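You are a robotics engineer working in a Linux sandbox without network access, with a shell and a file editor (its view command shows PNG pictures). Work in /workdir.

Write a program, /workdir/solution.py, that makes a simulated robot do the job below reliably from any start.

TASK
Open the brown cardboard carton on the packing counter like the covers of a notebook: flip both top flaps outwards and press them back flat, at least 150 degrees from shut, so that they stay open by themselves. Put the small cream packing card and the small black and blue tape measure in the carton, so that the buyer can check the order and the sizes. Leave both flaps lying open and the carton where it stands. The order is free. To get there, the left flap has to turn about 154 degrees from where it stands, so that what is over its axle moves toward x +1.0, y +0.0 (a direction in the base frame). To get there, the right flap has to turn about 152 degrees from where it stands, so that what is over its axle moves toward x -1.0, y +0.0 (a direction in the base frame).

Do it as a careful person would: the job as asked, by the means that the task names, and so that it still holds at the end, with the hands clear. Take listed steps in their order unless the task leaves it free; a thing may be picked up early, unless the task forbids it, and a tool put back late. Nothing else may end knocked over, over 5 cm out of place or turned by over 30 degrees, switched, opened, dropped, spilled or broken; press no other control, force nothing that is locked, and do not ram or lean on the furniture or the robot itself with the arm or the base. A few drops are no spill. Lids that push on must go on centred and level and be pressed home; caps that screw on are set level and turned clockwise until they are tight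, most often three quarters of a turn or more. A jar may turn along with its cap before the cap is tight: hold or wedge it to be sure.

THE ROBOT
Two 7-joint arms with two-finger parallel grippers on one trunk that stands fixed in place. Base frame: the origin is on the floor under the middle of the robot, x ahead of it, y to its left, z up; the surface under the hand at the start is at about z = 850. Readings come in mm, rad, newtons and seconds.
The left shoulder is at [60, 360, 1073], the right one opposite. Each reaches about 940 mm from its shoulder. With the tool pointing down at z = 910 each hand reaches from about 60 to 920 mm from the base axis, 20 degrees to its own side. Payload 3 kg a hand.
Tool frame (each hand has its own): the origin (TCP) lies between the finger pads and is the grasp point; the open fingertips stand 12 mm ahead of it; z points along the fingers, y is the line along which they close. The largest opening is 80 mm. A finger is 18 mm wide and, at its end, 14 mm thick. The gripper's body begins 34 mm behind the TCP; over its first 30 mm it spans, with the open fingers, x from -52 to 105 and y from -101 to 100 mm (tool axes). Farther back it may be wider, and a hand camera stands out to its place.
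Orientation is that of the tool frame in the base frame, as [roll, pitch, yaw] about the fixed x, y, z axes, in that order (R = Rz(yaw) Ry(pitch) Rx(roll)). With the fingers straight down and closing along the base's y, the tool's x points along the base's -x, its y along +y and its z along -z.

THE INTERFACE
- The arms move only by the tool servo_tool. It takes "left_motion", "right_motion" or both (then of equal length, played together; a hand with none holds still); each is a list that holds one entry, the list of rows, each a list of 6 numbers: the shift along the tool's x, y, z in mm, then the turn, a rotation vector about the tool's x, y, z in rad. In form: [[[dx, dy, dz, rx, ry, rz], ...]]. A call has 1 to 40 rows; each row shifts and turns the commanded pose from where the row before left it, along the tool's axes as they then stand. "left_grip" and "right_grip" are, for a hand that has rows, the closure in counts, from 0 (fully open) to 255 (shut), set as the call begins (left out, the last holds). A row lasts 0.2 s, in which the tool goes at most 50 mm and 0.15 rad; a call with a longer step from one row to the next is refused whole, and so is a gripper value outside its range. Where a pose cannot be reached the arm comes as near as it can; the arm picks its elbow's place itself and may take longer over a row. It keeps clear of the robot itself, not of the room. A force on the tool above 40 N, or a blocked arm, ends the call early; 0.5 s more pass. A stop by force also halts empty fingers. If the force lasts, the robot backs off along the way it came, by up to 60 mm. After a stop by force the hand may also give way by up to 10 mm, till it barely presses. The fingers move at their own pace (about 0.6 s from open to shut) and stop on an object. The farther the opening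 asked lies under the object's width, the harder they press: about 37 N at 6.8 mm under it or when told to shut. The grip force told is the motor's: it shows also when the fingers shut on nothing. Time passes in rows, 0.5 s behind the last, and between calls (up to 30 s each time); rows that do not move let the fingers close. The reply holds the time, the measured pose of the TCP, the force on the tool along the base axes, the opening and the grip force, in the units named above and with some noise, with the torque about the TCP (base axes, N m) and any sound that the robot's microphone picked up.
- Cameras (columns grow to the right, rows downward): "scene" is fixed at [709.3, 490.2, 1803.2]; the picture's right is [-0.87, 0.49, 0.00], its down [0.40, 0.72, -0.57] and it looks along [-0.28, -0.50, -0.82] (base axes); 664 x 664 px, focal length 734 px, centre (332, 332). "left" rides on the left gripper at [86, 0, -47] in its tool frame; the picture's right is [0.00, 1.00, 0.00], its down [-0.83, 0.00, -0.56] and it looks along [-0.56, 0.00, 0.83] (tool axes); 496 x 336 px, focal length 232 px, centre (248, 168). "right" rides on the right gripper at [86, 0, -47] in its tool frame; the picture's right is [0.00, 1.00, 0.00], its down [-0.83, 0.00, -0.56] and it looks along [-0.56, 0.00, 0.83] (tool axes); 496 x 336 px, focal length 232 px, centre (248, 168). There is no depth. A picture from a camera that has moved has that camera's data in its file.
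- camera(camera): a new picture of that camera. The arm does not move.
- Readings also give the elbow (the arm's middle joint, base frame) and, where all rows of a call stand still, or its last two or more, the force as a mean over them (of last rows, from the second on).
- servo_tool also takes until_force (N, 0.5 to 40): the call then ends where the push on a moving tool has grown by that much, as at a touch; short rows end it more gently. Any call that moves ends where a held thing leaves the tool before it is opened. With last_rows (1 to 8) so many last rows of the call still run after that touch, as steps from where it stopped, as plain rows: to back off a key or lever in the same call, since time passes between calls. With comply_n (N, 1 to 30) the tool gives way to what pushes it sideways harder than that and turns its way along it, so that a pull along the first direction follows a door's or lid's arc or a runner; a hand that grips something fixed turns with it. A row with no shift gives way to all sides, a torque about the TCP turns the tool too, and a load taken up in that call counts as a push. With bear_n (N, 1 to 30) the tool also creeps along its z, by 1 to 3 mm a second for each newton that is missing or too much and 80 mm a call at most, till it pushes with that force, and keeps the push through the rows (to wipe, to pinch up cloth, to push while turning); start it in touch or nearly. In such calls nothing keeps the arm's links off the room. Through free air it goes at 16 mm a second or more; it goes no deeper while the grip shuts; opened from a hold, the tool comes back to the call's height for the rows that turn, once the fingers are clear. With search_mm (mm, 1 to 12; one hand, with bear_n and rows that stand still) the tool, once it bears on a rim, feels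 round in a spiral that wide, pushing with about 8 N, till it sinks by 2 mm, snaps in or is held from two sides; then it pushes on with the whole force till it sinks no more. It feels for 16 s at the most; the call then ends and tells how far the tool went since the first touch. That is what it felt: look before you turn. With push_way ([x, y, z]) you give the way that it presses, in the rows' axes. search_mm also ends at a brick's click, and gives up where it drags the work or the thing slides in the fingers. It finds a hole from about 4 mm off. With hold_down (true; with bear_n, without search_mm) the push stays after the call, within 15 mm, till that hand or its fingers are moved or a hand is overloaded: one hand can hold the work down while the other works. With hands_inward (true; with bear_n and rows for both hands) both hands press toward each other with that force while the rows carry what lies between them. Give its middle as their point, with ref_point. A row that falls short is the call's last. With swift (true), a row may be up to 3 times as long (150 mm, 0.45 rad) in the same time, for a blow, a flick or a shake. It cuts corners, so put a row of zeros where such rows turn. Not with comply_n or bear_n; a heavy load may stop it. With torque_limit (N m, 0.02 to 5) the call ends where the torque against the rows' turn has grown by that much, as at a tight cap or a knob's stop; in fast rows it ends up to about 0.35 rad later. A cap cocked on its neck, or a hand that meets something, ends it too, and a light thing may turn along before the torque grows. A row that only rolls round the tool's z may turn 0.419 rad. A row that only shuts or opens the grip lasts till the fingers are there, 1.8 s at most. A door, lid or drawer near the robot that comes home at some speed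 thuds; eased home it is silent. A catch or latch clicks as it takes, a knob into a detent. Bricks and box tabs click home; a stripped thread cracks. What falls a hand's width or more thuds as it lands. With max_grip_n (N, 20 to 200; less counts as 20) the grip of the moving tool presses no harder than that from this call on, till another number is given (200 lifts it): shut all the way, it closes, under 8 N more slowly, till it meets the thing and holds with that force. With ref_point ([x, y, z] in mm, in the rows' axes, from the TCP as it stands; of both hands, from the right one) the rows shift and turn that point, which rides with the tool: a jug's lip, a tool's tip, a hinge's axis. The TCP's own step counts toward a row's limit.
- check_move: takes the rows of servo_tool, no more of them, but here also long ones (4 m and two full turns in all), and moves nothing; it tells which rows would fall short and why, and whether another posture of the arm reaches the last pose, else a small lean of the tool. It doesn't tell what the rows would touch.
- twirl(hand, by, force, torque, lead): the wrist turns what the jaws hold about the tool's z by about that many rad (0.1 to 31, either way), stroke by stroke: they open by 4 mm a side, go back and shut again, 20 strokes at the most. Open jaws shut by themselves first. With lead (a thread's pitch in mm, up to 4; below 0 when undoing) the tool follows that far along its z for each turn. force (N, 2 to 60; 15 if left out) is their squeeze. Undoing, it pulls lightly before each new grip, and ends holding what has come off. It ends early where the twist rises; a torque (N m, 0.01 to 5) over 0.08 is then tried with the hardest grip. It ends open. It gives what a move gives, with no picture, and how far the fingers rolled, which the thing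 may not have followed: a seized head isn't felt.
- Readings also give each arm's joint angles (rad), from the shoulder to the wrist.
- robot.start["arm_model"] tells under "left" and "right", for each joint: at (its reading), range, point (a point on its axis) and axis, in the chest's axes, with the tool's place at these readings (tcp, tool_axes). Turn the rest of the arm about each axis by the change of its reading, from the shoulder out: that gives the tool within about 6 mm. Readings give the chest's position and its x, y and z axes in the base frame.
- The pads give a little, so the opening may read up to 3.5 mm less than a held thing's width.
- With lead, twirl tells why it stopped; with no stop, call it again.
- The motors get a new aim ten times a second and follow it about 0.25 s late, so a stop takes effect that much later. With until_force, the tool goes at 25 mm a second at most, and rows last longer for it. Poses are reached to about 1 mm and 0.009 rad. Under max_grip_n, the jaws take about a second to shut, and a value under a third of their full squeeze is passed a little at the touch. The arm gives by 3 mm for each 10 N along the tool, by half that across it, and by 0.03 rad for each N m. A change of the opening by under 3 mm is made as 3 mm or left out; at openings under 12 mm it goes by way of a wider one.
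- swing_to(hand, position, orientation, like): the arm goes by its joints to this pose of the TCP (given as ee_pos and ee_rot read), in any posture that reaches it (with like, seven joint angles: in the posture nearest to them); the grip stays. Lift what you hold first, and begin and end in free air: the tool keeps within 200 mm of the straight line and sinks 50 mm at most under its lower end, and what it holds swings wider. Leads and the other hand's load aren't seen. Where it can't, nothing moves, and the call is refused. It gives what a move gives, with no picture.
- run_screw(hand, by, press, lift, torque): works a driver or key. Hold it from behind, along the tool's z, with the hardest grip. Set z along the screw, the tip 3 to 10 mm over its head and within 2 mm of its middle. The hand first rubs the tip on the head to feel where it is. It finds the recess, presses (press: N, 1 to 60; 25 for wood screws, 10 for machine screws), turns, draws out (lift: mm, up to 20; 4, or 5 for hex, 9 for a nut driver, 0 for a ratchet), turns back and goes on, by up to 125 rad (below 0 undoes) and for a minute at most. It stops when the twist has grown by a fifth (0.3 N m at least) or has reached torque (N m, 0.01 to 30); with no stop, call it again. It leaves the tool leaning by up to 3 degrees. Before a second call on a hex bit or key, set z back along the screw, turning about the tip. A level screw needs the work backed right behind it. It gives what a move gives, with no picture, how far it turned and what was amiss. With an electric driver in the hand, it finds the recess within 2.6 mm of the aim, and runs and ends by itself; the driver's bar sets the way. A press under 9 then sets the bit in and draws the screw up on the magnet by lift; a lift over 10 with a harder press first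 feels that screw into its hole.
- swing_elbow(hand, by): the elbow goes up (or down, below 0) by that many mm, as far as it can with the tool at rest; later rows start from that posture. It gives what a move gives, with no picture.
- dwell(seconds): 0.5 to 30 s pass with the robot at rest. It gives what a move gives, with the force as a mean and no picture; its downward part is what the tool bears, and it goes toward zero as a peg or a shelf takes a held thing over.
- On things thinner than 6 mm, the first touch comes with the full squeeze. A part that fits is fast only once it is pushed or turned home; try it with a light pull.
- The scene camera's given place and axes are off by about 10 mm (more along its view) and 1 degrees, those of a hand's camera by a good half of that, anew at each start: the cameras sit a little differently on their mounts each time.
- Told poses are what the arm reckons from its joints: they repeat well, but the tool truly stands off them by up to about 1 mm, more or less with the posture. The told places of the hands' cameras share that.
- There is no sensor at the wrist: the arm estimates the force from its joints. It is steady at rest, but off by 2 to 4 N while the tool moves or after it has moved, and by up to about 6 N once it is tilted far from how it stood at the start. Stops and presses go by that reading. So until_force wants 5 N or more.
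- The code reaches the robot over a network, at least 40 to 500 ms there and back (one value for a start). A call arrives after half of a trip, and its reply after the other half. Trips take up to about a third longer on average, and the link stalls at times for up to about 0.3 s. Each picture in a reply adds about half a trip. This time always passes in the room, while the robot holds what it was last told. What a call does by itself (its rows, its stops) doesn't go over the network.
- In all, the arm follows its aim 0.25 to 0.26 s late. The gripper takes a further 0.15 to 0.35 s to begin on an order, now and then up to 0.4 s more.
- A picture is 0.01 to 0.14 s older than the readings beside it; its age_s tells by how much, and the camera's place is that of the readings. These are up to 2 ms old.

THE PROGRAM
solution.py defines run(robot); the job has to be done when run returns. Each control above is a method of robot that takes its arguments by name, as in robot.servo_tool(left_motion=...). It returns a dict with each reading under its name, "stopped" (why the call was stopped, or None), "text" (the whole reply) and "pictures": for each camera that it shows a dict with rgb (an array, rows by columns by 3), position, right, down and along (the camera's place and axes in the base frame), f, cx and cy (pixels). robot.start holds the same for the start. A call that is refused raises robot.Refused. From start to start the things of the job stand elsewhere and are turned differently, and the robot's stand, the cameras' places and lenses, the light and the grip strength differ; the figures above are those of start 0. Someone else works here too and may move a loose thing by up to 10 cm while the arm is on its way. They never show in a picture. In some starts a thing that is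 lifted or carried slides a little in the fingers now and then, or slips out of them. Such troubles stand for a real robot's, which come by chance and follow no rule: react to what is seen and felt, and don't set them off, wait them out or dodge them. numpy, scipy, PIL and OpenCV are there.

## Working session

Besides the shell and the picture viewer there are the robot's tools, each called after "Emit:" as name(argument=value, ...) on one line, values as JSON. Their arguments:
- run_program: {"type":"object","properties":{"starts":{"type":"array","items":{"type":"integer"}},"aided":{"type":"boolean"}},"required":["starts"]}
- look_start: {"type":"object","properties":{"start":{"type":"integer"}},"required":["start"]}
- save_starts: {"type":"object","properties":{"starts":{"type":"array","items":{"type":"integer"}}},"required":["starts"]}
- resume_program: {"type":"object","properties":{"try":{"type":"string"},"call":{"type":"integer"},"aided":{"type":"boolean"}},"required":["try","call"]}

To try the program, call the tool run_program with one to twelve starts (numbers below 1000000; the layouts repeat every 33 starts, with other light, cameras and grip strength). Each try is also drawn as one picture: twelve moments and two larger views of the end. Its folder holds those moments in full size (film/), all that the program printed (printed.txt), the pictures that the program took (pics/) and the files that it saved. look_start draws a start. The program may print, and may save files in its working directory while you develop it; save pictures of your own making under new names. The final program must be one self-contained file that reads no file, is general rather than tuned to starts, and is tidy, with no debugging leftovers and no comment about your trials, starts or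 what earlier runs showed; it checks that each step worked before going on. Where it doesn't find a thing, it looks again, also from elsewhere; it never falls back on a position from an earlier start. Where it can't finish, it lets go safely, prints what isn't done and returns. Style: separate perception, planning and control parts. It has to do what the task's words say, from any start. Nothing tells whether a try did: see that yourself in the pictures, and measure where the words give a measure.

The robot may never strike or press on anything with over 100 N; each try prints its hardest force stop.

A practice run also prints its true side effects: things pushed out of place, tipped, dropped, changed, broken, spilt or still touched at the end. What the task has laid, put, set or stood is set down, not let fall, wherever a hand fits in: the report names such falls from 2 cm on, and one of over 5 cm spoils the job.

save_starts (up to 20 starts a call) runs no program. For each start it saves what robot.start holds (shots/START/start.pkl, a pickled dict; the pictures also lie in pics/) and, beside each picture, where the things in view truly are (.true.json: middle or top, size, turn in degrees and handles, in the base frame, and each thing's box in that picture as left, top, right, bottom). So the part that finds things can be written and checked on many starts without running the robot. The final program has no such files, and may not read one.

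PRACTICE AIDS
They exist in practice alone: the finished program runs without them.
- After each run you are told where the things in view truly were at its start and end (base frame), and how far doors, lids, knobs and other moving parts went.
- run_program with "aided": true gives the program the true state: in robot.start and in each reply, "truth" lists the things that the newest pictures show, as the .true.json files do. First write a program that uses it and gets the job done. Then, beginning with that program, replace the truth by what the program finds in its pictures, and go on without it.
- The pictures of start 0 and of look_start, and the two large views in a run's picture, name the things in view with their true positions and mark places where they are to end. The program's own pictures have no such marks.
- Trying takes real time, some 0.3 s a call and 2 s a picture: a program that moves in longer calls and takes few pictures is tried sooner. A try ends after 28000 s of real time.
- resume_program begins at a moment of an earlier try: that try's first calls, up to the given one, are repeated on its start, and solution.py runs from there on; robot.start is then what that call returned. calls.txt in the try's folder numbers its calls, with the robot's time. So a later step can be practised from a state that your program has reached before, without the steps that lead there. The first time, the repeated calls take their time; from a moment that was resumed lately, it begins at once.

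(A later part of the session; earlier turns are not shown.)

View /workdir/runs/109_start497/film.png

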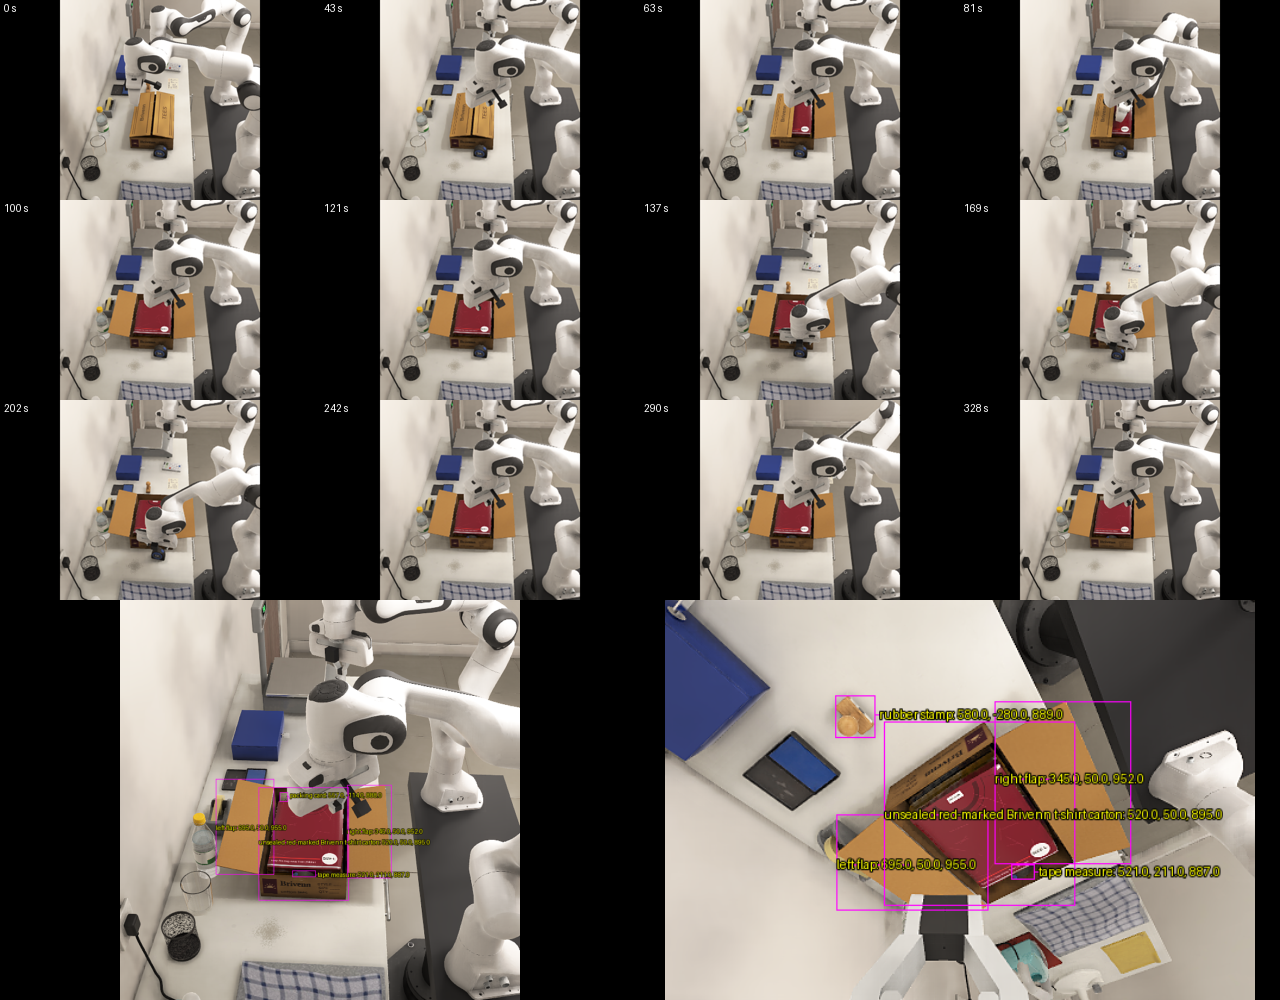

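```bash
cd /workdir && md5sum solution.py && grep -n -i -E "open\(|pickle|imwrite|imread|np\.(load|save)|truth|import |start [0-9]|trial|debug|TODO" solution.py | head -20; echo ---; for d in runs/107_* runs/108_* runs/109_*; do n=$(grep -c -i "slipped" $d/printed.txt); [ "$n" != 0 ] && echo "$d: $(grep -i slipped $d/printed.txt | tr '\n' ';')"; done; echo ---; cat runs/107_*/printed.txt runs/108_*/printed.txt runs/109_*/printed.txt | sort | uniq -c | sort -rn; python3 -m py_compile solution.py && echo compiled
```

```text
17cc1e0a2c4d6688e3fc891ab2ff2c6b  solution.py
11:import copy
12:import itertools
13:from collections import Counter
14:from contextlib import contextmanager, suppress
15:from dataclasses import dataclass, replace
16:from functools import cache, partial
17:from typing import NamedTuple
19:import cv2
20:import numpy as np
21:from scipy import ndimage
22:from scipy.optimize import least_squares
23:from scipy.spatial import cKDTree
24:from scipy.spatial.transform import Rotation
---
runs/107_start479: put the tape measure in: it has slipped out of the fingers;
runs/107_start480: put the tape measure in: it has slipped out of the fingers;put the tape measure in: it has slipped out of the fingers;
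runs/108_start492: put the tape measure in: it has slipped out of the fingers;
runs/109_start497: put the tape measure in: it has slipped out of the fingers;
runs/109_start498: put the tape measure in: it has slipped out of the fingers;
---
     33 Done.
      6 put the tape measure in: it has slipped out of the fingers
      4 put the card in: the card is not where it was
      3 put the tape measure in: the tape is not where it was
compiled
```

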